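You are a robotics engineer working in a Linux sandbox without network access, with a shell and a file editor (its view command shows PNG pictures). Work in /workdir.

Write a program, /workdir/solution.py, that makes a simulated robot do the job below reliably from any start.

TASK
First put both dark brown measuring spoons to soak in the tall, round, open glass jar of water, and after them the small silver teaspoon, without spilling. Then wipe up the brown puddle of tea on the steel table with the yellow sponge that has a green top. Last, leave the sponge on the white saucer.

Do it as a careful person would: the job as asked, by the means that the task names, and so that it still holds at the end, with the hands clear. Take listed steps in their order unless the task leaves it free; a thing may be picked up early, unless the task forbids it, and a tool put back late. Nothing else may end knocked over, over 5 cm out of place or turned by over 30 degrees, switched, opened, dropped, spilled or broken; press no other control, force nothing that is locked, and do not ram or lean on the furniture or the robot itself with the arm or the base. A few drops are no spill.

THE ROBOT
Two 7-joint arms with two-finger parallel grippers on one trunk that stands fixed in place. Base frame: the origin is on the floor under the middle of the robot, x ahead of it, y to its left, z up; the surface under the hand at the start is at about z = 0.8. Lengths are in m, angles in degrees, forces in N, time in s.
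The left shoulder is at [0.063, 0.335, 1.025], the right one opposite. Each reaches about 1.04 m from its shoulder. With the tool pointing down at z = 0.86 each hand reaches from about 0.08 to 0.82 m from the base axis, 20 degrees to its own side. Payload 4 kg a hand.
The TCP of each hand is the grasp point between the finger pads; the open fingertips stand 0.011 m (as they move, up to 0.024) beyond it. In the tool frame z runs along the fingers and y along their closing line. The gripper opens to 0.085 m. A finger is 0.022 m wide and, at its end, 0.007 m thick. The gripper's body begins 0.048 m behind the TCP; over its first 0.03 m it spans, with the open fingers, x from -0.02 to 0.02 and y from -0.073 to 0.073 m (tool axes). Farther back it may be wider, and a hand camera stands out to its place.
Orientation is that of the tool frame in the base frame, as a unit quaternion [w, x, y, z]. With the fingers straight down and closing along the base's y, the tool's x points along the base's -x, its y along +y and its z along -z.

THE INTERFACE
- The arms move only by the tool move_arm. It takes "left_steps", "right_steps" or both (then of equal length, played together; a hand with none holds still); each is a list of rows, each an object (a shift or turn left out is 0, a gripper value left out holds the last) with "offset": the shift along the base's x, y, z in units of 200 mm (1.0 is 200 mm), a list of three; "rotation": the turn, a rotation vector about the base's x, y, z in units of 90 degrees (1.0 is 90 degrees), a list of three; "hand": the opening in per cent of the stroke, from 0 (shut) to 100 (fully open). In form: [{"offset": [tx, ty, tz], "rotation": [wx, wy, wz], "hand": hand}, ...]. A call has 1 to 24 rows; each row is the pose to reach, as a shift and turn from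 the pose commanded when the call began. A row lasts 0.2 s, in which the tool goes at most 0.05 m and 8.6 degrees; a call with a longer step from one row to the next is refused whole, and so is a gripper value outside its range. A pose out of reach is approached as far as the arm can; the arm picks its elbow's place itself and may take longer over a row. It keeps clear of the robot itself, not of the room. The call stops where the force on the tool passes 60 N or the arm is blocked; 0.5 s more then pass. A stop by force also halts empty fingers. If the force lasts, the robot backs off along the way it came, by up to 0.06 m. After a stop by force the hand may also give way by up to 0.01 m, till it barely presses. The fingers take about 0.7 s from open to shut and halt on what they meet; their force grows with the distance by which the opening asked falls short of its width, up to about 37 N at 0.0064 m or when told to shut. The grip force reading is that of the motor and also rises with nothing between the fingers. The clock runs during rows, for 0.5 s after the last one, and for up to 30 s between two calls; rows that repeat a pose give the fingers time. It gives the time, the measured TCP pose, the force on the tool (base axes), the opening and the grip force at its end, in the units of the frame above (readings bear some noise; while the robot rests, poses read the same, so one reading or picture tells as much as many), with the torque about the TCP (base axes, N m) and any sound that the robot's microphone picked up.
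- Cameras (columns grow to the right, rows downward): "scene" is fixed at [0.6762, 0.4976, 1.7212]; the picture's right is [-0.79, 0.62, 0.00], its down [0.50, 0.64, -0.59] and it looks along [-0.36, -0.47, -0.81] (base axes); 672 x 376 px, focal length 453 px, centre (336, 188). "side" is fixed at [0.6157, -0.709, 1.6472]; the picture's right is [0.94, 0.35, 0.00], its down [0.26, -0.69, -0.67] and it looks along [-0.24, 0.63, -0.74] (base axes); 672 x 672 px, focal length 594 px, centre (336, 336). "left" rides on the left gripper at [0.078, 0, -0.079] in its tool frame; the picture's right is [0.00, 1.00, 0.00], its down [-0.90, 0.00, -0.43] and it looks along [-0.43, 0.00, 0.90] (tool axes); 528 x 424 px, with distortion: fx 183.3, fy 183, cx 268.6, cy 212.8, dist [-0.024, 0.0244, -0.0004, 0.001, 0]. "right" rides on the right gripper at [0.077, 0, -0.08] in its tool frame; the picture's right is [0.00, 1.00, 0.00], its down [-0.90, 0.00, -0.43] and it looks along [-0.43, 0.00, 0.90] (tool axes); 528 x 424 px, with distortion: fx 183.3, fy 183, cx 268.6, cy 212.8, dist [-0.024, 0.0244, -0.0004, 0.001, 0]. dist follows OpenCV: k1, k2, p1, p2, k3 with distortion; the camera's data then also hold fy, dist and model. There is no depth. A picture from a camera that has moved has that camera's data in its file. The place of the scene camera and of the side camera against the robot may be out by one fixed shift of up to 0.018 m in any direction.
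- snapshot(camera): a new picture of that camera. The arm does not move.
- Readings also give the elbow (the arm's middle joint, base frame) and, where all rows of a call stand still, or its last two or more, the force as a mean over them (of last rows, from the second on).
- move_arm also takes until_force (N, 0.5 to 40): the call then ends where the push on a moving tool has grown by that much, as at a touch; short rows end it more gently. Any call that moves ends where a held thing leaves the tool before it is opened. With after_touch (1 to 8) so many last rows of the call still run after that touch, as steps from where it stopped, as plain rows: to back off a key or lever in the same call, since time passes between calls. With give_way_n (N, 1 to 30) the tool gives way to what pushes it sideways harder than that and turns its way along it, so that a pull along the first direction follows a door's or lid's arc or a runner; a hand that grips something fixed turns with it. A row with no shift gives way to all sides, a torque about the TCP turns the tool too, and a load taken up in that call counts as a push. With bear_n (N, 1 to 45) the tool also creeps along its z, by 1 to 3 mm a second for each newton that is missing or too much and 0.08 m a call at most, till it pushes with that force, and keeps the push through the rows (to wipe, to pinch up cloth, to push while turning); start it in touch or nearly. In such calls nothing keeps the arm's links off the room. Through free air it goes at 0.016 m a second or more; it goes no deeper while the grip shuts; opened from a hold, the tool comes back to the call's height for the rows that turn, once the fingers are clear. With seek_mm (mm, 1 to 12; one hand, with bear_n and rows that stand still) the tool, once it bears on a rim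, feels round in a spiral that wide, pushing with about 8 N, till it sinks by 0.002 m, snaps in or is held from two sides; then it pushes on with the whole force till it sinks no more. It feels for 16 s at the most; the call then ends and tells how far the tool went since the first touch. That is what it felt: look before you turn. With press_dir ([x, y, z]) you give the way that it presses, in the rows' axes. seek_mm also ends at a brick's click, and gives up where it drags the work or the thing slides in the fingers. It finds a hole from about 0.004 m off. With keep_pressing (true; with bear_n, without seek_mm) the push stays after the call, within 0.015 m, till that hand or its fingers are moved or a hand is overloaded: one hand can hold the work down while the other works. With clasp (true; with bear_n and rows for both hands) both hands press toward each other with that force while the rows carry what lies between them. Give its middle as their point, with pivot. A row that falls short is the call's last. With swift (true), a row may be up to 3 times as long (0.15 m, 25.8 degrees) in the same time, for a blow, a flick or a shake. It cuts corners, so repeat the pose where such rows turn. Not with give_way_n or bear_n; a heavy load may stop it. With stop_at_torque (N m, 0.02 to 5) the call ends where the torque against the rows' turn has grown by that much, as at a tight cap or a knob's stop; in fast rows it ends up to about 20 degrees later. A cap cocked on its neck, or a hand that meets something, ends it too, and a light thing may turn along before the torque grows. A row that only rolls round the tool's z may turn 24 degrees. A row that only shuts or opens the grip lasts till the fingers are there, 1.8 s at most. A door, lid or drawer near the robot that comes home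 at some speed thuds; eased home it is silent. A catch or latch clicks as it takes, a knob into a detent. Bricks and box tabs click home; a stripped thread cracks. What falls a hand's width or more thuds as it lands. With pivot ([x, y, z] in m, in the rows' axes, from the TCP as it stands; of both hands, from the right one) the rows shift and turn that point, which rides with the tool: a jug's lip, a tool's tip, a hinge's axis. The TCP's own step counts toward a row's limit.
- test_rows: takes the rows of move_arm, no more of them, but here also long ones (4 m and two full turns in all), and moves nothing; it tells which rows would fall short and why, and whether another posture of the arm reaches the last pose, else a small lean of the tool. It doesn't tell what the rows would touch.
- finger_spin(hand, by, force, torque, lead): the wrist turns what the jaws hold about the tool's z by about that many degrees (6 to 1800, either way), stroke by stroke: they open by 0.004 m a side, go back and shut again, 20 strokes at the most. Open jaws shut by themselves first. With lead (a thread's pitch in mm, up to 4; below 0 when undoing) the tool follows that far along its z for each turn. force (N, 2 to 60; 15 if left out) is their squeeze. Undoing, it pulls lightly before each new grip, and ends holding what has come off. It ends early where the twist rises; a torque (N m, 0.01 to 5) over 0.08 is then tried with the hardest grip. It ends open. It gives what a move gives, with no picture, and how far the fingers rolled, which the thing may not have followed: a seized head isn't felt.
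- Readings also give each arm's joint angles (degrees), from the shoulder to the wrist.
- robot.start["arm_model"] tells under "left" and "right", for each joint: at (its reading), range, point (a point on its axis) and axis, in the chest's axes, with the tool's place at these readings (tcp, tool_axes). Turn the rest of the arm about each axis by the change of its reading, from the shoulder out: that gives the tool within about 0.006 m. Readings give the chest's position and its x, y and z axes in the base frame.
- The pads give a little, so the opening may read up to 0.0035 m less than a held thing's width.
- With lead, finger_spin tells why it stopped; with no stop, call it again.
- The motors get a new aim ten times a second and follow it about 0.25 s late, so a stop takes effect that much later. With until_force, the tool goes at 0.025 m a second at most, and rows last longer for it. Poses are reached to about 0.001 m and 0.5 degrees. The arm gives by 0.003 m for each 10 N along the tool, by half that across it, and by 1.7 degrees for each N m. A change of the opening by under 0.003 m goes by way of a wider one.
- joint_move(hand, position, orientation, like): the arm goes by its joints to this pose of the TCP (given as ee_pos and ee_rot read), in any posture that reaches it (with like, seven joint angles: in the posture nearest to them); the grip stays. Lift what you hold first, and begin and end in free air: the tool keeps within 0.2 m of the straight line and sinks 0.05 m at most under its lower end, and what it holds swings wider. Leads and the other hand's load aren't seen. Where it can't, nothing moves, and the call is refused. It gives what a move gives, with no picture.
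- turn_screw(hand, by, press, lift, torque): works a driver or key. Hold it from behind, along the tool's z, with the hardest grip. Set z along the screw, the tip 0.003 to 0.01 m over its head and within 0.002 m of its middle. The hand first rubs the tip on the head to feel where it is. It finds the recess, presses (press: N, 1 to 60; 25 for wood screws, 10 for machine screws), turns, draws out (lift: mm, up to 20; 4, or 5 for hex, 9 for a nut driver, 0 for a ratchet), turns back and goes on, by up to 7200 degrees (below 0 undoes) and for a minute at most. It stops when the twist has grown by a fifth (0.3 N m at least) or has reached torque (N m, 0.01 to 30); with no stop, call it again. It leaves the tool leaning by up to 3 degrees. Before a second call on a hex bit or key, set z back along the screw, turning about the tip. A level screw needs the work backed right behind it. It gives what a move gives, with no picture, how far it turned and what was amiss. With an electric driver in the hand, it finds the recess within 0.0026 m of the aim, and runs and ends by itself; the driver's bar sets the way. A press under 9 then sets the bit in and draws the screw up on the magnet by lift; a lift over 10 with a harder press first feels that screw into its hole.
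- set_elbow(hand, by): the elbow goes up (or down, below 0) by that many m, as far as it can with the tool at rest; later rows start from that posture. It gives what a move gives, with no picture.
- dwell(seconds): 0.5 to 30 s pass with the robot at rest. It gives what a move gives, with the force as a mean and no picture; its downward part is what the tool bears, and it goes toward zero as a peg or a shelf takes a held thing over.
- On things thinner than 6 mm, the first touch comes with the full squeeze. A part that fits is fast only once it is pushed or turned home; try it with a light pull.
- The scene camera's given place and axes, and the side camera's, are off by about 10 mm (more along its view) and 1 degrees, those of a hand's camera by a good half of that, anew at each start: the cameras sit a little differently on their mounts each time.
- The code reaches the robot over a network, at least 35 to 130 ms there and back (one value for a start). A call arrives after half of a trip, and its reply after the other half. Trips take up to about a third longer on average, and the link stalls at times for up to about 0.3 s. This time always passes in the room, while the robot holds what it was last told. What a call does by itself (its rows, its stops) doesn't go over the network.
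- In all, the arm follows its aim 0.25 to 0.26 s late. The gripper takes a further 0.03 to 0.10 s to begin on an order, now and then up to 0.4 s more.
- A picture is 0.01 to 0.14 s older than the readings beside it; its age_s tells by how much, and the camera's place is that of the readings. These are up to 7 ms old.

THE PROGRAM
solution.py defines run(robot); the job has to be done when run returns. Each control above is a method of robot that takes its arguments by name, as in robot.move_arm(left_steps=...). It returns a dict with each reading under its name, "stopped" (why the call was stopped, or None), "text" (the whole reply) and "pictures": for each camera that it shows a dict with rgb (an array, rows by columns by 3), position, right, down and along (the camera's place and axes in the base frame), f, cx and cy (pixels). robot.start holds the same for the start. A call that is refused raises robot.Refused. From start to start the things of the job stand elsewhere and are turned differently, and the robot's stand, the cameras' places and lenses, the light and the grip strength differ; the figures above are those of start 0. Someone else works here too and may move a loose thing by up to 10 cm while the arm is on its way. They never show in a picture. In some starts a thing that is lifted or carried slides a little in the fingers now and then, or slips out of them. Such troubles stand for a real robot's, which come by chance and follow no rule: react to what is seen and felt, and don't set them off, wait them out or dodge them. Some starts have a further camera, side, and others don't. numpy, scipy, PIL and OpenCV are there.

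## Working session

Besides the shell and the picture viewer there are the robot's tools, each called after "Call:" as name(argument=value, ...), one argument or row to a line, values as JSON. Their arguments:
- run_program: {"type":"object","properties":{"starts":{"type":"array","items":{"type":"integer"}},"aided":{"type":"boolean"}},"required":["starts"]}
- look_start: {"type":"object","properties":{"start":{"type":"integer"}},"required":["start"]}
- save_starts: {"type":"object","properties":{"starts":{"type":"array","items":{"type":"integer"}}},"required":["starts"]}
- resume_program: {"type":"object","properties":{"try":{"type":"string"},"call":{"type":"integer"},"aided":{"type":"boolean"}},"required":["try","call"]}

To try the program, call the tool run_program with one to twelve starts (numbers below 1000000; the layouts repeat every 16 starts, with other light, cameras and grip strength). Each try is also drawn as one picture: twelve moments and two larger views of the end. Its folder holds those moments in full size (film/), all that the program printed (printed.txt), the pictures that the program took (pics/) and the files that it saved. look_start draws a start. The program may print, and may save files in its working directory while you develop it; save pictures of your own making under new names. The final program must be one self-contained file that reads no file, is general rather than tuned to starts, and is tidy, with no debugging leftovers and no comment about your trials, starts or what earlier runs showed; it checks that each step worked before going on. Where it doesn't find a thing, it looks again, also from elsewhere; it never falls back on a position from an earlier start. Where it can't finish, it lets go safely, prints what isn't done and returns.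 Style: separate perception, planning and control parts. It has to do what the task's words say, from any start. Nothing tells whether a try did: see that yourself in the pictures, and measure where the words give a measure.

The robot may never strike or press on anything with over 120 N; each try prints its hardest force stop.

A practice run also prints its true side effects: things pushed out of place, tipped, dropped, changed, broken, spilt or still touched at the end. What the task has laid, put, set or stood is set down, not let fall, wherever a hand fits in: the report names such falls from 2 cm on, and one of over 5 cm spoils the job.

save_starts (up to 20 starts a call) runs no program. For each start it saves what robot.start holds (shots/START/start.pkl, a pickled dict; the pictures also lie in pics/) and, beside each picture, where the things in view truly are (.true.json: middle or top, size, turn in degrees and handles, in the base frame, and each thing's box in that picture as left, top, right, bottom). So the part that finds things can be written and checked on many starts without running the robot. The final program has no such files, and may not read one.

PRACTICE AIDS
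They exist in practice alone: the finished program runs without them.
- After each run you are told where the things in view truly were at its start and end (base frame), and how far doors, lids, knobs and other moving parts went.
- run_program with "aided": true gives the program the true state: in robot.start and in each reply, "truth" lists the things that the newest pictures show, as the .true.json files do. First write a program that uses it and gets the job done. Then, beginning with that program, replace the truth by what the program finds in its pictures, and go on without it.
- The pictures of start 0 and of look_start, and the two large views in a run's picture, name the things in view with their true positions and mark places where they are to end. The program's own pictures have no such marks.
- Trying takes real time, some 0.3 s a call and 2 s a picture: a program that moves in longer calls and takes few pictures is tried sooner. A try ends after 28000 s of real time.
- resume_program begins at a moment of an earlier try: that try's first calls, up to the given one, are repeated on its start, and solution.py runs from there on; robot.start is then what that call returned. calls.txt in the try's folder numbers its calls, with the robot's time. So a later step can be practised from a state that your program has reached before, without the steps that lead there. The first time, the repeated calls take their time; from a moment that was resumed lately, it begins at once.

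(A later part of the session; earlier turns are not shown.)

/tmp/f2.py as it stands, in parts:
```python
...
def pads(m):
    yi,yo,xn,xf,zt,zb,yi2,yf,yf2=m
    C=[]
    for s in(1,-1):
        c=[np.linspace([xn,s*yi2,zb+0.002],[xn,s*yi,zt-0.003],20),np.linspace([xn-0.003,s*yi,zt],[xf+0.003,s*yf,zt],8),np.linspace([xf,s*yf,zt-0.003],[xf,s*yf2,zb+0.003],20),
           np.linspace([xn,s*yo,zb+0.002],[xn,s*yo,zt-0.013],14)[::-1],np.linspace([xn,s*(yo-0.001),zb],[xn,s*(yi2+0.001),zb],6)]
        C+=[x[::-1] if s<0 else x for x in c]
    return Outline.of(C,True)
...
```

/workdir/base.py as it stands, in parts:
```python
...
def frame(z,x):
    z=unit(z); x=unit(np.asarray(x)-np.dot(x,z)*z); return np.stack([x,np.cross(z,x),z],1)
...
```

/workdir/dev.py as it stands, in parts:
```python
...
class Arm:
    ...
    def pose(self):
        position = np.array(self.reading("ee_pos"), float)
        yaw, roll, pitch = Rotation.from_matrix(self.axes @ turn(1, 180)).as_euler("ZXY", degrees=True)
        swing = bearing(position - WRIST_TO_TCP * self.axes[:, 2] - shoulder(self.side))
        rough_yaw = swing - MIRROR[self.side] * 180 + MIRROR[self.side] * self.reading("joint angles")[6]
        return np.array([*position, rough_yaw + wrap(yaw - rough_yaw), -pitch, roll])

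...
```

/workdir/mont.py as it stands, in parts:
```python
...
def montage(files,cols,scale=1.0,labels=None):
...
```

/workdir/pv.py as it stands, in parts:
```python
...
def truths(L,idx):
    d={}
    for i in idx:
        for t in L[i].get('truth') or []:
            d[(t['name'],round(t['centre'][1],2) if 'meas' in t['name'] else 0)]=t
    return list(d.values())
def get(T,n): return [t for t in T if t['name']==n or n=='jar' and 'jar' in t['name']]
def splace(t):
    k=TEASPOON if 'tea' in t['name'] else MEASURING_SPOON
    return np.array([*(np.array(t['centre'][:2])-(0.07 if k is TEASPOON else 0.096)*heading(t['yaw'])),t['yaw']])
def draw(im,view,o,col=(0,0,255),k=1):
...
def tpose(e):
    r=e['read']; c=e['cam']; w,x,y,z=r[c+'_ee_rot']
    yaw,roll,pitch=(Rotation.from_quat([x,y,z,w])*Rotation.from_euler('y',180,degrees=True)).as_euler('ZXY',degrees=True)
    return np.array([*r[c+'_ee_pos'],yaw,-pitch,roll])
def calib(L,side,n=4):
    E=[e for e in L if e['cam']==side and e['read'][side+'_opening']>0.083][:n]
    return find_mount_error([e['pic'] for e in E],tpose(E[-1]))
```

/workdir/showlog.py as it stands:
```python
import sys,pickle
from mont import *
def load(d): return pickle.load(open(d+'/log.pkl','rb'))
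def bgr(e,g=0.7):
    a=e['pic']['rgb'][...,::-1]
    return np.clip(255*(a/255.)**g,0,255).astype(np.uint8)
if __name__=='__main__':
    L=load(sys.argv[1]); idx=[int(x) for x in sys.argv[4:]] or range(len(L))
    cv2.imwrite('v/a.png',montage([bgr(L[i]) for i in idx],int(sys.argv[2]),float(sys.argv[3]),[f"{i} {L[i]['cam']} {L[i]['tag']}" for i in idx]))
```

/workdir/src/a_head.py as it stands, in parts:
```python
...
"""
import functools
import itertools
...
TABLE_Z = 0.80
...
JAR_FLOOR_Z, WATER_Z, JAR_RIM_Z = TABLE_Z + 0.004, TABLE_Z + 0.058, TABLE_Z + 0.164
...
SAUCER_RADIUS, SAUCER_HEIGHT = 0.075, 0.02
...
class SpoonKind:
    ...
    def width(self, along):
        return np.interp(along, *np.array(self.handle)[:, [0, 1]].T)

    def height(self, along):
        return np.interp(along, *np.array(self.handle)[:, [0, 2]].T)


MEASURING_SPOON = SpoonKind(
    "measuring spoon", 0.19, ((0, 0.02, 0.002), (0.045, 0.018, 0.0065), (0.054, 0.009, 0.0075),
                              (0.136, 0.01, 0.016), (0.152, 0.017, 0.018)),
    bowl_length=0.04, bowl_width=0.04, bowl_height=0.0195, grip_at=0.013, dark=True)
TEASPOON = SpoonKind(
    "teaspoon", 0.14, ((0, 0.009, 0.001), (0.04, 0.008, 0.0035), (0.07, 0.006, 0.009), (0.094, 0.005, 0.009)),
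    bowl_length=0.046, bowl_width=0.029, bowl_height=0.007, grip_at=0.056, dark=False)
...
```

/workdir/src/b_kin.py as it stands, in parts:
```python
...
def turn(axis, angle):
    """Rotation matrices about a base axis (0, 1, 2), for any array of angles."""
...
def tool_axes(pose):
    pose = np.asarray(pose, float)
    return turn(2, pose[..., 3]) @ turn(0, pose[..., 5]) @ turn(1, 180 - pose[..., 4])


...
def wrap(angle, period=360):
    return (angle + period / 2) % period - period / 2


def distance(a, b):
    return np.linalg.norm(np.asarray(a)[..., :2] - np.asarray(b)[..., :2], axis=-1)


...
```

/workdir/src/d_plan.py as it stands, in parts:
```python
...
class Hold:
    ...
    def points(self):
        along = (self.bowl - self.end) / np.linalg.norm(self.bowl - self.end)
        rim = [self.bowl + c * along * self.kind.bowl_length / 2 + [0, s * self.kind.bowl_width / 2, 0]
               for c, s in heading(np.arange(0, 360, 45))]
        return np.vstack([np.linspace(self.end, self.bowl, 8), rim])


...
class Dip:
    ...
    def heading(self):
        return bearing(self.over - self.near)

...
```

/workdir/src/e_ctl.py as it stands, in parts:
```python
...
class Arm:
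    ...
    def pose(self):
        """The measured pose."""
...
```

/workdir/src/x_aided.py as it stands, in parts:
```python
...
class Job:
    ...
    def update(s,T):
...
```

```bash
cd /workdir && cat > src/c_see.py <<'E'


# ======================================================================================
# Perception: pictures and outlines
# ======================================================================================

CELL = 0.0025


class Edges:
    """The edges of a picture; faint ones count nearly as much as strong ones."""

    def __init__(self, light, blur=0.8):
        light = cv2.GaussianBlur(light, (0, 0), blur)
        gx, gy = (cv2.Sobel(light, cv2.CV_32F, *order, scale=1 / 8) for order in ((1, 0), (0, 1)))
        self.gradient = np.dstack([gx.mean(2), gy.mean(2)])
        self.slope = self.gradient / np.sqrt((self.gradient**2).sum(2, keepdims=True) + 0.06**2)
        tensor = np.dstack([(gx * gx - gy * gy).mean(2), (2 * gx * gy).mean(2), (gx * gx + gy * gy).mean(2)])
        tensor = cv2.GaussianBlur(tensor, (0, 0), 0.6)
        self.grain = tensor[..., :2] / (tensor[..., 2:] + 0.012**2)

    def field(self, dark):
        return self.slope if dark else self.grain


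def edge_weights(normals, dark):
    """What to multiply an edge field by, to test it for edges with these unit normals."""
    x, y = normals[..., 0], normals[..., 1]
    return normals if dark else np.stack([x * x - y * y, 2 * x * y], -1)


def sample(image, pixels):
    flat = pixels.reshape(-1, 2).T[::-1]
    channels = np.moveaxis(np.atleast_3d(image), 2, 0)
    values = [ndimage.map_coordinates(channel, flat, order=1, mode="nearest") for channel in channels]
    return np.stack(values, -1).reshape(*pixels.shape[:-1], -1)


class View:
    """A picture of a hand camera."""

    def __init__(self, picture):
        self.picture = picture
        self.light = np.log(picture["rgb"].astype(np.float32) + 12)
        self.edges = Edges(self.light)
        self.focal = np.array([picture["f"], picture.get("fy", picture["f"])])
        self.centre = np.array([picture["cx"], picture["cy"]])
        self.distortion = picture.get("dist", np.zeros(5))
        self.last_free_row = picture["cy"] + 0.1 * picture["f"]
        self.position = np.array(picture["position"])
        self.axes = np.array([picture[name] for name in ("right", "down", "along")]).T

    def corrected(self, mount_error):
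        """mount_error is a shift and a rotation vector, in the camera's axes."""
        view = copy.copy(self)
        view.position = self.position + self.axes @ mount_error[:3]
        view.axes = self.axes @ Rotation.from_rotvec(mount_error[3:]).as_matrix()
        return view

    def in_tool_frame(self, pose):
        """The same view for things fixed to the tool, which may lie between the fingers."""
        view, axes = copy.copy(self), tool_axes(pose)
        view.position, view.axes = (self.position - pose[:3]) @ axes, axes.T @ self.axes
        view.last_free_row = len(self.light) - 3
        return view

    def project(self, points):
        """Pixels of the points; those behind the camera land far outside the picture."""
        x, y, depth = np.moveaxis((points - self.position) @ self.axes, -1, 0)
        x, y = (np.where(depth > 0.01, np.clip(v / np.maximum(depth, 0.01), -3, 3), 3) for v in (x, y))
        k1, k2, p1, p2, k3 = self.distortion
        r2 = np.minimum(x * x + y * y, 4)
        gain = 1 + r2 * (k1 + r2 * (k2 + r2 * k3))
        bent = [x * gain + 2 * p1 * x * y + p2 * (r2 + 2 * x * x), y * gain + p1 * (r2 + 2 * y * y) + 2 * p2 * x * y]
        return np.stack(bent, -1) * self.focal + self.centre

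    def shows(self, pixels):
        """True for pixels inside the picture and above the fingers."""
        return (pixels > 2).all(-1) & (pixels[..., 0] < self.light.shape[1] - 3) & (pixels[..., 1] < self.last_free_row)

    def from_above(self, grid, z):
        """The picture laid flat on a level plane, and the part of that which it shows."""
        pixels = self.project(np.dstack([grid, np.full(grid.shape[:2], z)])).astype(np.float32)
        return cv2.remap(self.light, pixels, None, cv2.INTER_LINEAR, borderMode=cv2.BORDER_REPLICATE), self.shows(pixels)


def ground_grid(low, high):
    """The (x, y) of each cell of a map; x grows with the column and y with the row."""
    return np.dstack(np.meshgrid(np.arange(low[0], high[0], CELL), np.arange(low[1], high[1], CELL)))


@dataclass
class Outline:
    """Points on a thing's edges, with the edges' directions (anticlockwise as seen).

    part numbers the pieces that are judged apart; a dark thing is darker than what is round it.
    """
    points: np.ndarray
    tangents: np.ndarray
    part: np.ndarray
    dark: bool = False

    @classmethod
    def of(cls, curves, parts=None, dark=False):
        """From a list of polylines."""
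        steps = np.vstack([np.diff(curve, axis=0) for curve in curves])
        return cls(np.vstack([(curve[1:] + curve[:-1]) / 2 for curve in curves]),
                   steps / np.linalg.norm(steps, axis=1, keepdims=True),
                   np.repeat(parts or range(len(curves)), [len(curve) - 1 for curve in curves]), dark)

    def moved(self, axes, origin):
        return replace(self, points=self.points @ axes.T + origin, tangents=self.tangents @ axes.T)

    def at(self, place):
        """Lying at (x, y, angle), or at (x, y) if it is round."""
        return self.moved(turn(2, place[2] if len(place) > 2 else 0), [*place[:2], 0])

    def projected(self, view):
        """Its pixels, and its outward normals there."""
        pixels = view.project(self.points)
        along = view.project(self.points + 0.001 * self.tangents) - pixels
        return pixels, along[:, ::-1] * [-1, 1] / (np.linalg.norm(along, axis=1, keepdims=True) + 1e-9)

    def support(self, view):
        """How well each point lies on an edge of the picture (1 at best), and whether it is in view."""
        pixels, normals = self.projected(view)
        shown = view.shows(pixels)
        return (sample(view.edges.field(self.dark), pixels) * edge_weights(normals, self.dark)).sum(1) * shown, shown

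    def score(self, views):
        return sum(self.support(view)[0].mean() for view in views)

    def part_scores(self, views):
        """The mean support of each part; low for a part of which little is in view."""
        support, shown = np.sum([self.support(view) for view in views], axis=0)
        return np.bincount(self.part, support) / np.maximum(np.bincount(self.part, shown), 0.7 * np.bincount(self.part))

    def nearest_edges(self, view, reach):
        """The strongest edge within reach (pixels) of each point: its pixel, and its normal or zero if there is none."""
        pixels, normals = self.projected(view)
        steps = np.arange(-reach, reach + 0.1, 0.2)
        rise = (sample(view.edges.gradient, pixels[:, None] + steps[:, None] * normals[:, None]) * normals[:, None]).sum(-1)
        rise = rise if self.dark else np.abs(rise)
        peak = np.maximum(rise - 0.7 * rise.max(1, keepdims=True), 0) + 1e-9
        found = view.shows(pixels) & (rise.max(1) > np.maximum(rise[:, [0, -1]].max(1), 0.02))
        return pixels + (peak @ steps / peak.sum(1))[:, None] * normals, normals * found[:, None]


def ellipse(middle, half_length, half_width, count, first=0, last=360):
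    flat = heading(np.linspace(first, last, count + 1)) * [half_length, half_width]
    return np.column_stack([flat, np.zeros(count + 1)]) + middle


def search(views, outline, grid, angles=(0,), count=4, allowed=True):
    """The likeliest places (x, y, angle) of an outline on a map."""
    parts = [outline.part == part for part in np.unique(outline.part)]
    reach = int(np.linalg.norm(outline.points[:, :2], axis=1).max() / CELL) + 2
    fields = []
    for part in parts:
        flat = [view.from_above(grid, outline.points[part, 2].mean()) for view in views]
        total = sum(Edges(light).field(outline.dark) * (shown & allowed)[..., None] for light, shown in flat)
        fields.append(np.float32(total / np.sqrt(np.maximum(sum(shown for _, shown in flat), 1))[..., None]))
    scores = []
    for angle in angles:
        turned = outline.at((0, 0, angle))
        weights = edge_weights(turned.tangents[:, 1::-1] * [1, -1], outline.dark)
        cells = np.round(turned.points[:, 1::-1] / CELL).astype(int) + reach
        matches = np.zeros((len(parts), *grid.shape[:2]), np.float32)
        for (match, part, edges), channel in itertools.product(zip(matches, parts, fields), (0, 1)):
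            kernel = np.zeros((2 * reach + 1, 2 * reach + 1), np.float32)
            np.add.at(kernel, tuple(cells[part].T), weights[part, channel] / part.sum())
            match += cv2.filter2D(edges[..., channel], -1, kernel, borderType=cv2.BORDER_CONSTANT)
        scores.append(matches.mean(0) + matches.min(0))
    scores = np.array(scores)
    best = scores.max(0)
    peaks = np.argwhere(best == ndimage.maximum_filter(best, 9))
    peaks = peaks[np.argsort(-best[tuple(peaks.T)])[:count]]
    return [np.array([*grid[row, column], angles[scores[:, row, column].argmax()]]) for row, column in peaks]


def climb(score, start, steps):
    """The nearest maximum of a score; steps gives the size of each value's first changes."""
    start, steps = np.asarray(start, float), np.asarray(steps, float)
    simplex = np.vstack([np.zeros(len(steps)), np.eye(len(steps))])
    result = optimize.minimize(lambda change: -score(start + change * steps), simplex[0], method="Nelder-Mead",
                               options={"initial_simplex": simplex, "xatol": 0.03, "fatol": 1e-3})
    return start + result.x * steps


def fit_to_edges(model, start, spread, reaches):
    """The values that lay a model on the pictures' edges; model(values) lists (view, outline, weight)."""
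    def misfit(values, edges):
        offsets = [weight * ((view.project(outline.points) - pixels) * normals).sum(1)
                   for (view, outline, weight), (pixels, normals) in zip(model(values), edges)]
        return np.concatenate([*offsets, (values - start) / spread])

    values = start
    for reach in reaches:
        edges = [outline.nearest_edges(view, reach) for view, outline, _ in model(values)]
        values = optimize.least_squares(misfit, values, loss="soft_l1", x_scale=spread, args=(edges,), max_nfev=8).x
    return values


# ======================================================================================
# Perception: the cameras' mounts
# ======================================================================================

def pad_outline():
    """The edges of the wide open finger pads that a hand's own camera sees, in the tool frame."""
    near, far, tip, root = 0.0125, -0.0105, 0.0107, -0.0281
    face, bevel, back = 0.04285, 0.0434, 0.0487
    lines = np.array([[(near, bevel, root + 0.002), (near, bevel, tip - 0.003)],
                      [(near - 0.003, bevel, tip), (far + 0.003, face, tip)],
                      [(far, face, tip - 0.003), (far, face, root + 0.003)],
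                      [(near, back, tip - 0.013), (near, back, root + 0.002)],
                      [(near, back - 0.001, root), (near, bevel + 0.001, root)]])
    lines = np.vstack([lines, lines[:, ::-1] * [1, -1, 1]])
    return Outline.of([np.linspace(a, b, 5 + int(np.linalg.norm(b - a) / 0.002)) for a, b in lines], dark=True)


class Mount:
    """Finds how a hand camera really sits, from pictures taken with the fingers wide open."""

    def __init__(self, views, last_pose):
        """The fingers, which stay put while all else blurs in the pictures' mean, give the camera's shift."""
        mean = View({**views[-1].picture, "rgb": np.mean([view.picture["rgb"] for view in views], 0)})
        self.views, self.fingers, self.pads = views, mean.in_tool_frame(last_pose), pad_outline()
        blurred = copy.copy(self.fingers)
        blurred.edges = Edges(blurred.light, blur=2.5)
        shifts = itertools.product(*(np.arange(-reach, reach, 0.003) for reach in (0.018, 0.018, 0.027)))
        self.error = max((np.array([*shift, 0, 0, 0]) for shift in shifts),
                         key=lambda error: self.pads.score([blurred.corrected(error)]))
        self.refine([], 0.0005)

    def refine(self, things, tilt_spread=0.009):
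        """Things on the table, as (outline, place), give its tilt: all pictures must show them at one place."""
        def model(values):
            error, places = values[:6], values[6:].reshape(-1, 3)
            views = [view.corrected(error) for view in self.views]
            outlines = [outline.at(place) for (outline, _), place in zip(things, places)]
            return [(self.fingers.corrected(error), self.pads, 3.0), *itertools.product(views, outlines, [1.0])]

        start = np.concatenate([self.error, *(place for _, place in things)])
        spread = np.array([0.01] * 3 + [tilt_spread] * 3 + [0.02, 0.02, 10] * len(things))
        self.error = fit_to_edges(model, start, spread, (5, 3.5, 2.5, 2))[:6]


# ======================================================================================
# Perception: the things
# ======================================================================================

def spoon_outline(kind):
    """The spoon's middle is over the origin and its bowl lies along x."""
    along = np.arange(0, kind.handle[-1][0], 0.003)
    right = np.column_stack([along, -kind.width(along) / 2, TABLE_Z + kind.height(along)])
    left = (right * [1, -1, 1])[::-1]
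    bowl = ellipse([kind.bowl_at, 0, TABLE_Z + kind.bowl_height], kind.bowl_length / 2, kind.bowl_width / 2, 36, -160, 160)
    outline = Outline.of([right, left, np.linspace(left[-1], right[0], 7), bowl], [0, 0, 0, 1], kind.dark)
    return outline.at((-kind.length / 2, 0))


SPOON_OUTLINES = {kind: spoon_outline(kind) for kind in (MEASURING_SPOON, TEASPOON)}
JAR_OUTLINE = Outline.of([ellipse([0, 0, z], radius, radius, 72)
                          for z, radius in ((TABLE_Z + 0.003, 0.048), (WATER_Z, 0.047), (JAR_RIM_Z, 0.0485))])
SAUCER_OUTLINE = Outline.of([ellipse([0, 0, TABLE_Z + SAUCER_HEIGHT], SAUCER_RADIUS, SAUCER_RADIUS, 90)])
E
sed -i 's/^import functools/import copy/' src/a_head.py
python - <<'E'
s=open('/workdir/pv.py').read()
s=s[:s.index('def calib')]
s=s.replace("return np.array([*(np.array(t['centre'][:2])-(0.07 if k is TEASPOON else 0.096)*heading(t['yaw'])),t['yaw']])","return np.array([*(np.array(t['centre'][:2])-(0 if k is TEASPOON else 0.001)*heading(t['yaw'])),t['yaw']])")
s+='''
def calib(L,side,n=5):
    E=[e for e in L if e['cam']==side and e['tag'] in('start','s')][:n]
    V=[View(e['pic']) for e in E]; m=Mount(V,tpose(E[-1])); W=[v.corrected(m.error) for v in V]
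    o=SPOON_OUTLINES[MEASURING_SPOON]; th=[]
    if side=='left': th+=[(o,p) for p in search(W,o,ground_grid((0.15,-0.2),(0.9,0.65)),np.arange(0,360,4),2)]
    else: th+=[(SAUCER_OUTLINE,p) for p in search(W,SAUCER_OUTLINE,ground_grid((0.15,-0.65),(0.9,0.2)),count=1)]
    m.e0=m.error.copy(); m.refine(th); return m
'''
open('/workdir/pv.py','w').write(s)
E
cat > /tmp/t.py <<'E'
exec(open('pv.py').read())
R=pickle.load(open('mounts3.pkl','rb'))[1]
from multiprocessing import Pool
def one(n):
    L=load(f'runs/007_start{n}'); off=len(L)-16; T=truths(L,range(4+off,16+off)); out=[]; M={}
    for side in('left','right'):
        t0=time.time(); m=calib(L,side); d=m.error-R[n,side]; M[n,side]=m.error
        out.append(f"{side} {time.time()-t0:.1f}s {(d[:3]*1000).round(1)} {np.degrees(d[3:]).round(2)} pads {m.pads.score([m.fingers.corrected(m.error)]):.2f}")
    return ' | '.join(out),M
with Pool(2) as P: O=P.map(one,range(12))
M={}
for n,o in enumerate(O): print(n,o[0]); M.update(o[1])
pickle.dump(M,open('mounts4.pkl','wb'))
E
time OMP_NUM_THREADS=1 python /tmp/t.py
```

```text
0 left 12.8s [0.4 1.5 0.3] [ 0.18 -0.05 -0.03] pads 0.95 | right 3.0s [-0.8 -1.2 -0. ] [-0.06  0.17 -0.15] pads 0.94
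1 left 12.4s [1.  1.4 0.2] [ 0.11 -0.14  0.01] pads 0.95 | right 2.9s [ 0.5 -0.2 -0.2] [-0.    0.01 -0.07] pads 0.95
2 left 12.6s [1.3 2.3 0.9] [ 0.29 -0.14 -0.1 ] pads 0.95 | right 3.9s [-0.1 -0.1 -0.1] [-0.03  0.09 -0.06] pads 0.92
3 left 12.5s [ 0.9 -1.7 -1.1] [-0.18 -0.1   0.19] pads 0.95 | right 3.2s [-0.2  0.5  0.1] [ 0.11  0.11 -0.19] pads 0.94
4 left 12.2s [2.4 1.3 0.6] [ 0.07 -0.26 -0.31] pads 0.96 | right 3.0s [ 0.2 -0.5  0.1] [-0.06  0.01 -0.05] pads 0.92
5 left 11.7s [-1.1 -0.8 -0.5] [-0.05  0.08  0.26] pads 0.96 | right 2.6s [ 1.   0.  -0.1] [-0.03 -0.1   0.12] pads 0.94
6 left 12.0s [-0.6 -1.5 -0.6] [-0.14  0.07  0.14] pads 0.95 | right 2.9s [ 0.4  0.8 -0. ] [ 0.22 -0.01 -0.11] pads 0.94
7 left 11.7s [ 1.8 -0.1 -0. ] [-0.05 -0.17 -0.11] pads 0.95 | right 2.7s [-0.2 -0.2  0.5] [ 0.03 -0.05  0.01] pads 0.94
8 left 11.4s [0.3 1.4 0.3] [ 0.14 -0.04 -0.06] pads 0.95 | right 3.0s [ 0.1  0.2 -0.3] [ 0.02  0.02 -0.01] pads 0.94
9 left 11.2s [1.9 0.2 0.2] [-0.01 -0.12 -0.26] pads 0.94 | right 2.5s [-0.6  0.1  0.2] [-0.01  0.01 -0.17] pads 0.93
10 left 11.3s [2.1 0.4 0.6] [ 0.04 -0.27  0.08] pads 0.94 | right 3.0s [-0.6 -0.1  0.6] [-0.07  0.05  0.  ] pads 0.94
11 left 11.3s [ 0.9 -1.9 -1. ] [-0.13 -0.13  0.28] pads 0.95 | right 2.4s [-0.1 -0.1  0.3] [ 0.07 -0.1  -0.  ] pads 0.94
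real	1m30.235s
user	2m52.553s
sys	0m4.857s
```

```bash
cd /workdir && cat > /tmp/t.py <<'E'
exec(open('pv.py').read())
for r in('007_start4','007_start10','008_start0','008_start1'):
  L=load('runs/'+r)
  for side in('left','right'):
    E=[e for e in L if e['cam']==side]; A=[];b=[];rot=[]
    for e in E:
        p=tpose(e); X=tool_axes(p); A.append(np.hstack([X,np.eye(3)])); b.append(np.array(e['pic']['position'])-p[:3]); rot.append(X.T@View(e['pic']).axes)
    A=np.vstack(A); b=np.concatenate(b); x=np.linalg.lstsq(np.vstack([A,0.05*np.eye(6)[3:]]),np.r_[b,0,0,0],rcond=None)[0]
    Rr=Rotation.from_matrix(rot); d=np.degrees((Rr*Rr.mean().inv()).as_rotvec())
    print(r,side,(x*1000).round(1),'res',np.abs((A@x-b).reshape(-1,3)*1000).max(0).round(2),'rot',np.abs(d).max(0).round(2), E[1]['read'][side+'_ee_rot'],E[1]['pic']['right'],E[1]['pic']['position'])
E
python /tmp/t.py
```

```text
007_start4 left [ 77.2  -0.1 -79.9  -0.    1.3  -0. ] res [0.55 0.36 0.4 ] rot [0.13 0.11 0.09] [-0.002, -0.498, 0.867, 0.0] [-0.864  0.504  0.002] [0.411 0.186 1.2  ]
007_start4 right [ 76.9  -0.1 -80.2  -0.    0.1  -0.5] res [0.08 0.07 0.14] rot [0.08 0.11 0.09] [0.002, 0.502, 0.865, -0.001] [0.867 0.498 0.001] [ 0.41  -0.154  1.2  ]
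007_start10 left [ 77.    0.1 -79.9   0.2   0.9   0.1] res [0.47 0.39 0.47] rot [0.14 0.11 0.14] [-0.001, -0.502, 0.865, 0.0] [-0.867  0.498  0.004] [0.412 0.185 1.2  ]
007_start10 right [ 77.   -0.2 -79.7  -0.1  -0.1  -0.2] res [0.24 0.42 0.23] rot [0.07 0.13 0.03] [-0.002, 0.5, 0.866, -0.001] [ 0.866  0.5   -0.006] [ 0.412 -0.153  1.2  ]
008_start0 left [ 78.5  -0.  -79.    0.7   0.5   0.1] res [0.28 0.66 0.37] rot [0.1  0.12 0.11] [0.001, 1.0, 0.002, -0.001] [ 0.002 -1.     0.001] [0.689 0.181 1.158]
008_start0 right [ 76.8  -0.  -79.6  -0.2  -0.1   0. ] res [0.18 0.21 0.22] rot [0.1  0.07 0.09] [0.324, 0.004, 0.946, -0.004] [ 0.01   1.    -0.004] [0.456 0.021 1.199]
008_start1 left [ 75.6  -0.  -77.4   0.5   0.9  -0.1] res [0.41 0.28 0.53] rot [0.16 0.09 0.09] [-0.001, 1.0, -0.001, -0.001] [-0.002 -1.    -0.003] [ 0.501 -0.012  1.157]
008_start1 right [ 77.2  -0.8 -79.5   0.2   0.6   0.2] res [0.33 0.16 0.31] rot [0.09 0.08 0.05] [0.314, 0.245, 0.913, -0.083] [0.5   0.866 0.003] [ 0.223 -0.038  1.2  ]
```

```bash
cd /workdir && python - <<'E'
s=open('src/c_see.py').read()
a=s.index('class View:'); b=s.index('    def project(self')
s=s[:a]+'''class View:
    """A picture of a hand camera; mount is the camera's place and rotation vector in the tool frame."""

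    def __init__(self, picture, tool_pose, mount):
        self.picture = picture
        self.light = np.log(picture["rgb"].astype(np.float32) + 12)
        self.edges = Edges(self.light)
        self.focal = np.array([picture["f"], picture.get("fy", picture["f"])])
        self.centre = np.array([picture["cx"], picture["cy"]])
        self.distortion = picture.get("dist", np.zeros(5))
        self.last_free_row = picture["cy"] + 0.1 * picture["f"]
        self.place(tool_pose, mount)

    def place(self, tool_pose, mount):
        self.tool_pose, self.mount = tool_pose, mount
        axes = tool_axes(tool_pose)
        self.position = tool_pose[:3] + axes @ mount[:3]
        self.axes = axes @ Rotation.from_rotvec(mount[3:]).as_matrix()
        return self

    def with_mount(self, mount):
        return copy.copy(self).place(self.tool_pose, mount)

    def in_tool_frame(self):
        """The same view for things fixed to the tool, which may lie between the fingers."""
        view = copy.copy(self).place(np.array([0, 0, 0, 0, 180, 0]), self.mount)
        view.last_free_row = len(self.light) - 3
        return view

'''+s[b:]
a=s.index('class Mount:'); b=s.index('# ======================================================================================\n# Perception: the things')
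s=s[:a]+'''def stated_mount(picture, tool_pose):
    axes = tool_axes(tool_pose)
    turned = np.array([picture[name] for name in ("right", "down", "along")]) @ axes
    return np.concatenate([(picture["position"] - tool_pose[:3]) @ axes, Rotation.from_matrix(turned.T).as_rotvec()])


class Calibration:
    """Finds how a hand camera really sits, from views taken with the fingers wide open."""

    def __init__(self, views):
        """The fingers, which stay put while all else blurs in the pictures' mean, give the camera's shift."""
        mean = {**views[0].picture, "rgb": np.mean([view.picture["rgb"] for view in views], 0)}
        self.views, self.pads = views, pad_outline()
        self.fingers = View(mean, views[0].tool_pose, views[0].mount).in_tool_frame()
        blurred = copy.copy(self.fingers)
        blurred.edges = Edges(blurred.light, blur=2.5)
        shifts = itertools.product(*(np.arange(-reach, reach, 0.003) for reach in (0.021, 0.018, 0.027)))
        self.mount = max((blurred.mount + [*shift, 0, 0, 0] for shift in shifts),
                         key=lambda mount: self.pads.score([blurred.with_mount(mount)]))
        self.refine([], tilt_spread=0.0005)

    def refine(self, things, tilt_spread=0.009):
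        """Things on the table, as (outline, place), give its tilt: all views must show them at one place."""
        def model(values):
            mount, places = values[:6], values[6:].reshape(-1, 3)
            views = [view.with_mount(mount) for view in self.views]
            outlines = [outline.at(place) for (outline, _), place in zip(things, places)]
            return [(self.fingers.with_mount(mount), self.pads, 3.0), *itertools.product(views, outlines, [1.0])]

        start = np.concatenate([self.mount, *(place for _, place in things)])
        spread = np.array([0.01] * 3 + [tilt_spread] * 3 + [0.02, 0.02, 10] * len(things))
        self.mount = fit_to_edges(model, start, spread, (5, 3.5, 2.5, 2))[:6]


'''+s[b:]
open('src/c_see.py','w').write(s)
s=open('/workdir/pv.py').read()
s=s[:s.index('def calib')]
s+='''
def calib(L,side,tags=('start','s'),n=5):
    E=[e for e in L if e['cam']==side and e['tag'] in tags and e['read'][side+'_opening']>0.083][:n]
    m0=stated_mount(E[0]['pic'],tpose(E[0]))
    V=[View(e['pic'],tpose(e),m0) for e in E]; m=Calibration(V); W=[v.with_mount(m.mount) for v in V]
    o=SPOON_OUTLINES[MEASURING_SPOON]; th=[]
    if side=='left': th+=[(o,p) for p in search(W,o,ground_grid((0.15,-0.2),(0.65,0.65)),np.arange(-20,21,4),2)]
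    else: th+=[(SAUCER_OUTLINE,p) for p in search(W,SAUCER_OUTLINE,ground_grid((0.15,-0.65),(0.9,0.2)),count=1)]
    m.refine(th); return m.mount
import os
MOUNTS=pickle.load(open('mounts5.pkl','rb')) if os.path.exists('mounts5.pkl') else {}
def view(L,i,n):
    e=L[i]; return View(e['pic'],tpose(e),MOUNTS[n,e['cam']])
def pmap(f,x):
    from multiprocessing import Pool
    cv2.setNumThreads(1)
    with Pool(2) as P: return P.map(f,x)
'''
open('/workdir/pv.py','w').write(s)
E
cat > /tmp/t.py <<'E'
exec(open('pv.py').read())
def one(n):
    L=load(f'runs/007_start{n}'); return {(n,s):calib(L,s) for s in('left','right')}
for m in pmap(one,range(12)): MOUNTS.update(m)
pickle.dump(MOUNTS,open('mounts5.pkl','wb'))
grid=ground_grid((0.15,-0.2),(0.9,0.65))
def one(n):
    L=load(f'runs/007_start{n}'); off=len(L)-16; T=truths(L,range(4+off,16+off)); R=[]
    V=[view(L,i+off,n) for i in(7,8,9,10)]; allowed=np.ones(grid.shape[:2],bool)
    for name,o,ang,cnt in(('measuring spoon',SPOON_OUTLINES[MEASURING_SPOON],np.arange(0,360,5),3),('teaspoon',SPOON_OUTLINES[TEASPOON],np.arange(0,360,5),3),('jar',JAR_OUTLINE,(0,),3)):
        t0=time.time(); C=search(V,o,grid,ang,cnt,allowed); out=[]
        tr=[splace(t) if 'spoon' in name else np.array([*t['centre'][:2],0]) for t in get(T,name)]
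        for i,c in enumerate(C):
            p=climb(lambda p:o.at(p).score(V),c,[0.002,0.002,2]); e=min(tr,key=lambda t:distance(t,p))
            out.append(f"{distance(e,p)*1000:.1f}/{wrap(p[2]-e[2]):.0f} {o.at(p).part_scores(V).round(2)}")
            if name[0]=='m' and i<2: allowed&=np.linalg.norm(grid[:,:,None]-o.at(p).points[::3,:2],axis=-1).min(-1)>0.008
        R.append(f'{name[:4]} {n} {time.time()-t0:.1f}s '+' | '.join(out))
    return R
for r in zip(*pmap(one,range(12))): print('\n'.join(r))
E
time OMP_NUM_THREADS=1 python /tmp/t.py
```

```text
meas 0 9.3s 0.4/-0 [0.92 0.97] | 0.5/-1 [0.91 0.96] | 86.8/-102 [0.17 0.97]
meas 1 8.8s 1.0/-0 [0.93 0.96] | 1.1/-1 [0.91 0.96] | 85.6/-102 [0.19 0.95]
meas 2 9.1s 1.1/-0 [0.88 0.97] | 0.9/-1 [0.88 0.95] | 87.1/96 [0.16 0.96]
meas 3 9.0s 0.6/-1 [0.88 0.94] | 0.8/-1 [0.83 0.91] | 86.7/96 [0.24 0.94]
meas 4 8.9s 0.1/0 [0.81 0.96] | 0.8/-1 [0.85 0.96] | 85.9/96 [0.13 0.95]
meas 5 8.4s 0.5/-0 [0.87 0.92] | 0.7/-1 [0.82 0.86] | 70.6/-90 [0.12 0.94]
meas 6 8.7s 1.8/-0 [0.92 0.95] | 1.3/-1 [0.91 0.95] | 85.7/-102 [0.19 0.95]
meas 7 8.5s 0.8/-1 [0.85 0.95] | 0.7/-1 [0.8  0.91] | 87.3/98 [0.16 0.96]
meas 8 8.3s 0.4/-0 [0.89 0.95] | 0.6/-1 [0.87 0.96] | 86.1/96 [0.18 0.94]
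meas 9 8.8s 0.3/-0 [0.86 0.96] | 0.4/-1 [0.89 0.96] | 127.8/88 [0.46 0.2 ]
meas 10 8.4s 0.4/-0 [0.87 0.94] | 1.5/-1 [0.87 0.89] | 128.1/89 [0.42 0.21]
meas 11 8.5s 0.8/-0 [0.88 0.94] | 0.9/-1 [0.84 0.91] | 86.7/97 [0.18 0.94]
teas 0 8.7s 1.2/1 [0.71 0.74] | 88.6/-157 [0.56 0.5 ] | 80.0/-159 [0.55 0.48]
teas 1 8.8s 1.2/-2 [0.65 0.82] | 160.8/135 [0.63 0.4 ] | 221.9/133 [0.55 0.5 ]
teas 2 8.9s 2.1/2 [0.65 0.8 ] | 340.5/78 [0.74 0.19] | 358.1/166 [0.68 0.43]
teas 3 8.7s 1.7/-0 [0.78 0.84] | 419.1/-171 [0.79 0.44] | 127.9/-80 [0.57 0.49]
teas 4 8.6s 0.7/1 [0.75 0.83] | 87.0/109 [0.52 0.38] | 90.3/-86 [0.53 0.34]
teas 5 8.6s 1.3/-2 [0.53 0.57] | 137.9/-89 [0.37 0.42] | 208.3/-106 [0.75 0.44]
teas 6 8.6s 1.6/1 [0.63 0.77] | 82.5/-60 [0.62 0.45] | 165.7/-61 [0.59 0.47]
teas 7 8.9s 4.6/2 [0.66 0.76] | 153.3/141 [0.35 0.25] | 250.7/-37 [0.61 0.42]
teas 8 8.5s 2.0/2 [0.68 0.73] | 212.9/42 [0.69 0.44] | 75.0/-118 [0.68 0.3 ]
teas 9 9.3s 3.1/2 [0.63 0.76] | 285.4/-62 [0.61 0.48] | 112.2/120 [0.59 0.17]
teas 10 8.5s 0.8/1 [0.61 0.78] | 304.7/-97 [0.76 0.54] | 441.4/-16 [0.81 0.44]
teas 11 9.4s 2.5/-0 [0.52 0.84] | 188.8/73 [0.74 0.43] | 167.8/-7 [0.79 0.5 ]
jar 0 1.2s 3.3/1 [0.47 0.44 0.47] | 96.4/1 [0.27 0.33 0.27] | 466.9/-1 [0.36 0.39 0.25]
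jar 1 1.2s 1.4/1 [0.47 0.26 0.51] | 506.1/-1 [0.29 0.16 0.34] | 260.7/-2 [0.16 0.07 0.26]
jar 2 1.1s 531.2/-1 [0.37 0.5  0.19] | 2.4/-1 [0.37 0.36 0.38] | 383.8/3 [0.23 0.14 0.15]
jar 3 1.3s 1.1/2 [0.48 0.47 0.4 ] | 325.7/1 [0.21 0.18 0.33] | 327.6/-3 [0.15 0.39 0.24]
jar 4 1.2s 1.2/-1 [0.51 0.17 0.38] | 328.8/2 [0.7  0.18 0.07] | 197.8/1 [0.31 0.34 0.11]
jar 5 1.1s 1.5/1 [0.39 0.35 0.41] | 291.9/-4 [0.23 0.13 0.26] | 226.4/-2 [0.38 0.39 0.12]
jar 6 1.0s 1.2/1 [0.55 0.44 0.63] | 97.0/-0 [0.18 0.2  0.15] | 96.3/4 [0.2  0.2  0.13]
jar 7 1.1s 346.2/3 [0.11 0.1  0.11] | 375.7/1 [0.15 0.12 0.1 ] | 362.6/4 [0.06 0.13 0.12]
jar 8 1.1s 439.9/4 [0.45 0.4  0.15] | 12.8/2 [0.37 0.5  0.31] | 429.4/-2 [0.16 0.19 0.32]
jar 9 1.2s 4.0/1 [0.71 0.66 0.39] | 378.8/10 [0.47 0.36 0.1 ] | 122.6/-1 [0.25 0.63 0.17]
jar 10 1.2s 2.9/-2 [0.5  0.25 0.13] | 3.0/8 [0.49 0.25 0.13] | 256.9/1 [0.17 0.47 0.24]
jar 11 1.2s 297.3/0 [0.23 0.28 0.21] | 4.0/3 [0.41 0.34 0.18] | 247.3/3 [0.24 0.19 0.12]
real	2m39.205s
user	4m57.613s
sys	0m16.560s
```

```bash
cd /workdir && cat > /tmp/t.py <<'E'
exec(open('pv.py').read())
ims=[]
for n in(2,4,7,8,10,11):
    L=load(f'runs/007_start{n}'); off=len(L)-16; T=truths(L,range(4+off,16+off)); J=get(T,'jar')[0]['centre']
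    for i in(5,7,8,12,13):
        v=view(L,i+off,n); c=v.project(np.array([J[0],J[1],0.88])); x,y=np.clip(c-60,0,[408,304]).astype(int)
        l=v.light[y:y+120,x:x+120]; g=l.mean(2,keepdims=True); ch=cv2.GaussianBlur(l-g,(0,0),1); ch-=np.median(ch,(0,1))
        im=np.clip(128+330*(g-cv2.GaussianBlur(g,(0,0),14)[...,None])+1500*ch,0,255).astype(np.uint8)[...,::-1]
        im=cv2.resize(im,None,fx=3,fy=3,interpolation=cv2.INTER_CUBIC)
        for p in v.project(JAR_OUTLINE.at(J[:2]).points[::6]): cv2.circle(im,tuple(np.round(((p-[x,y])*3+1)).astype(int)),1,(0,0,255),-1)
        ims.append(im)
cv2.imwrite('v/a.png',montage(ims,5))
E
python /tmp/t.py
```

```text
(no output)
```

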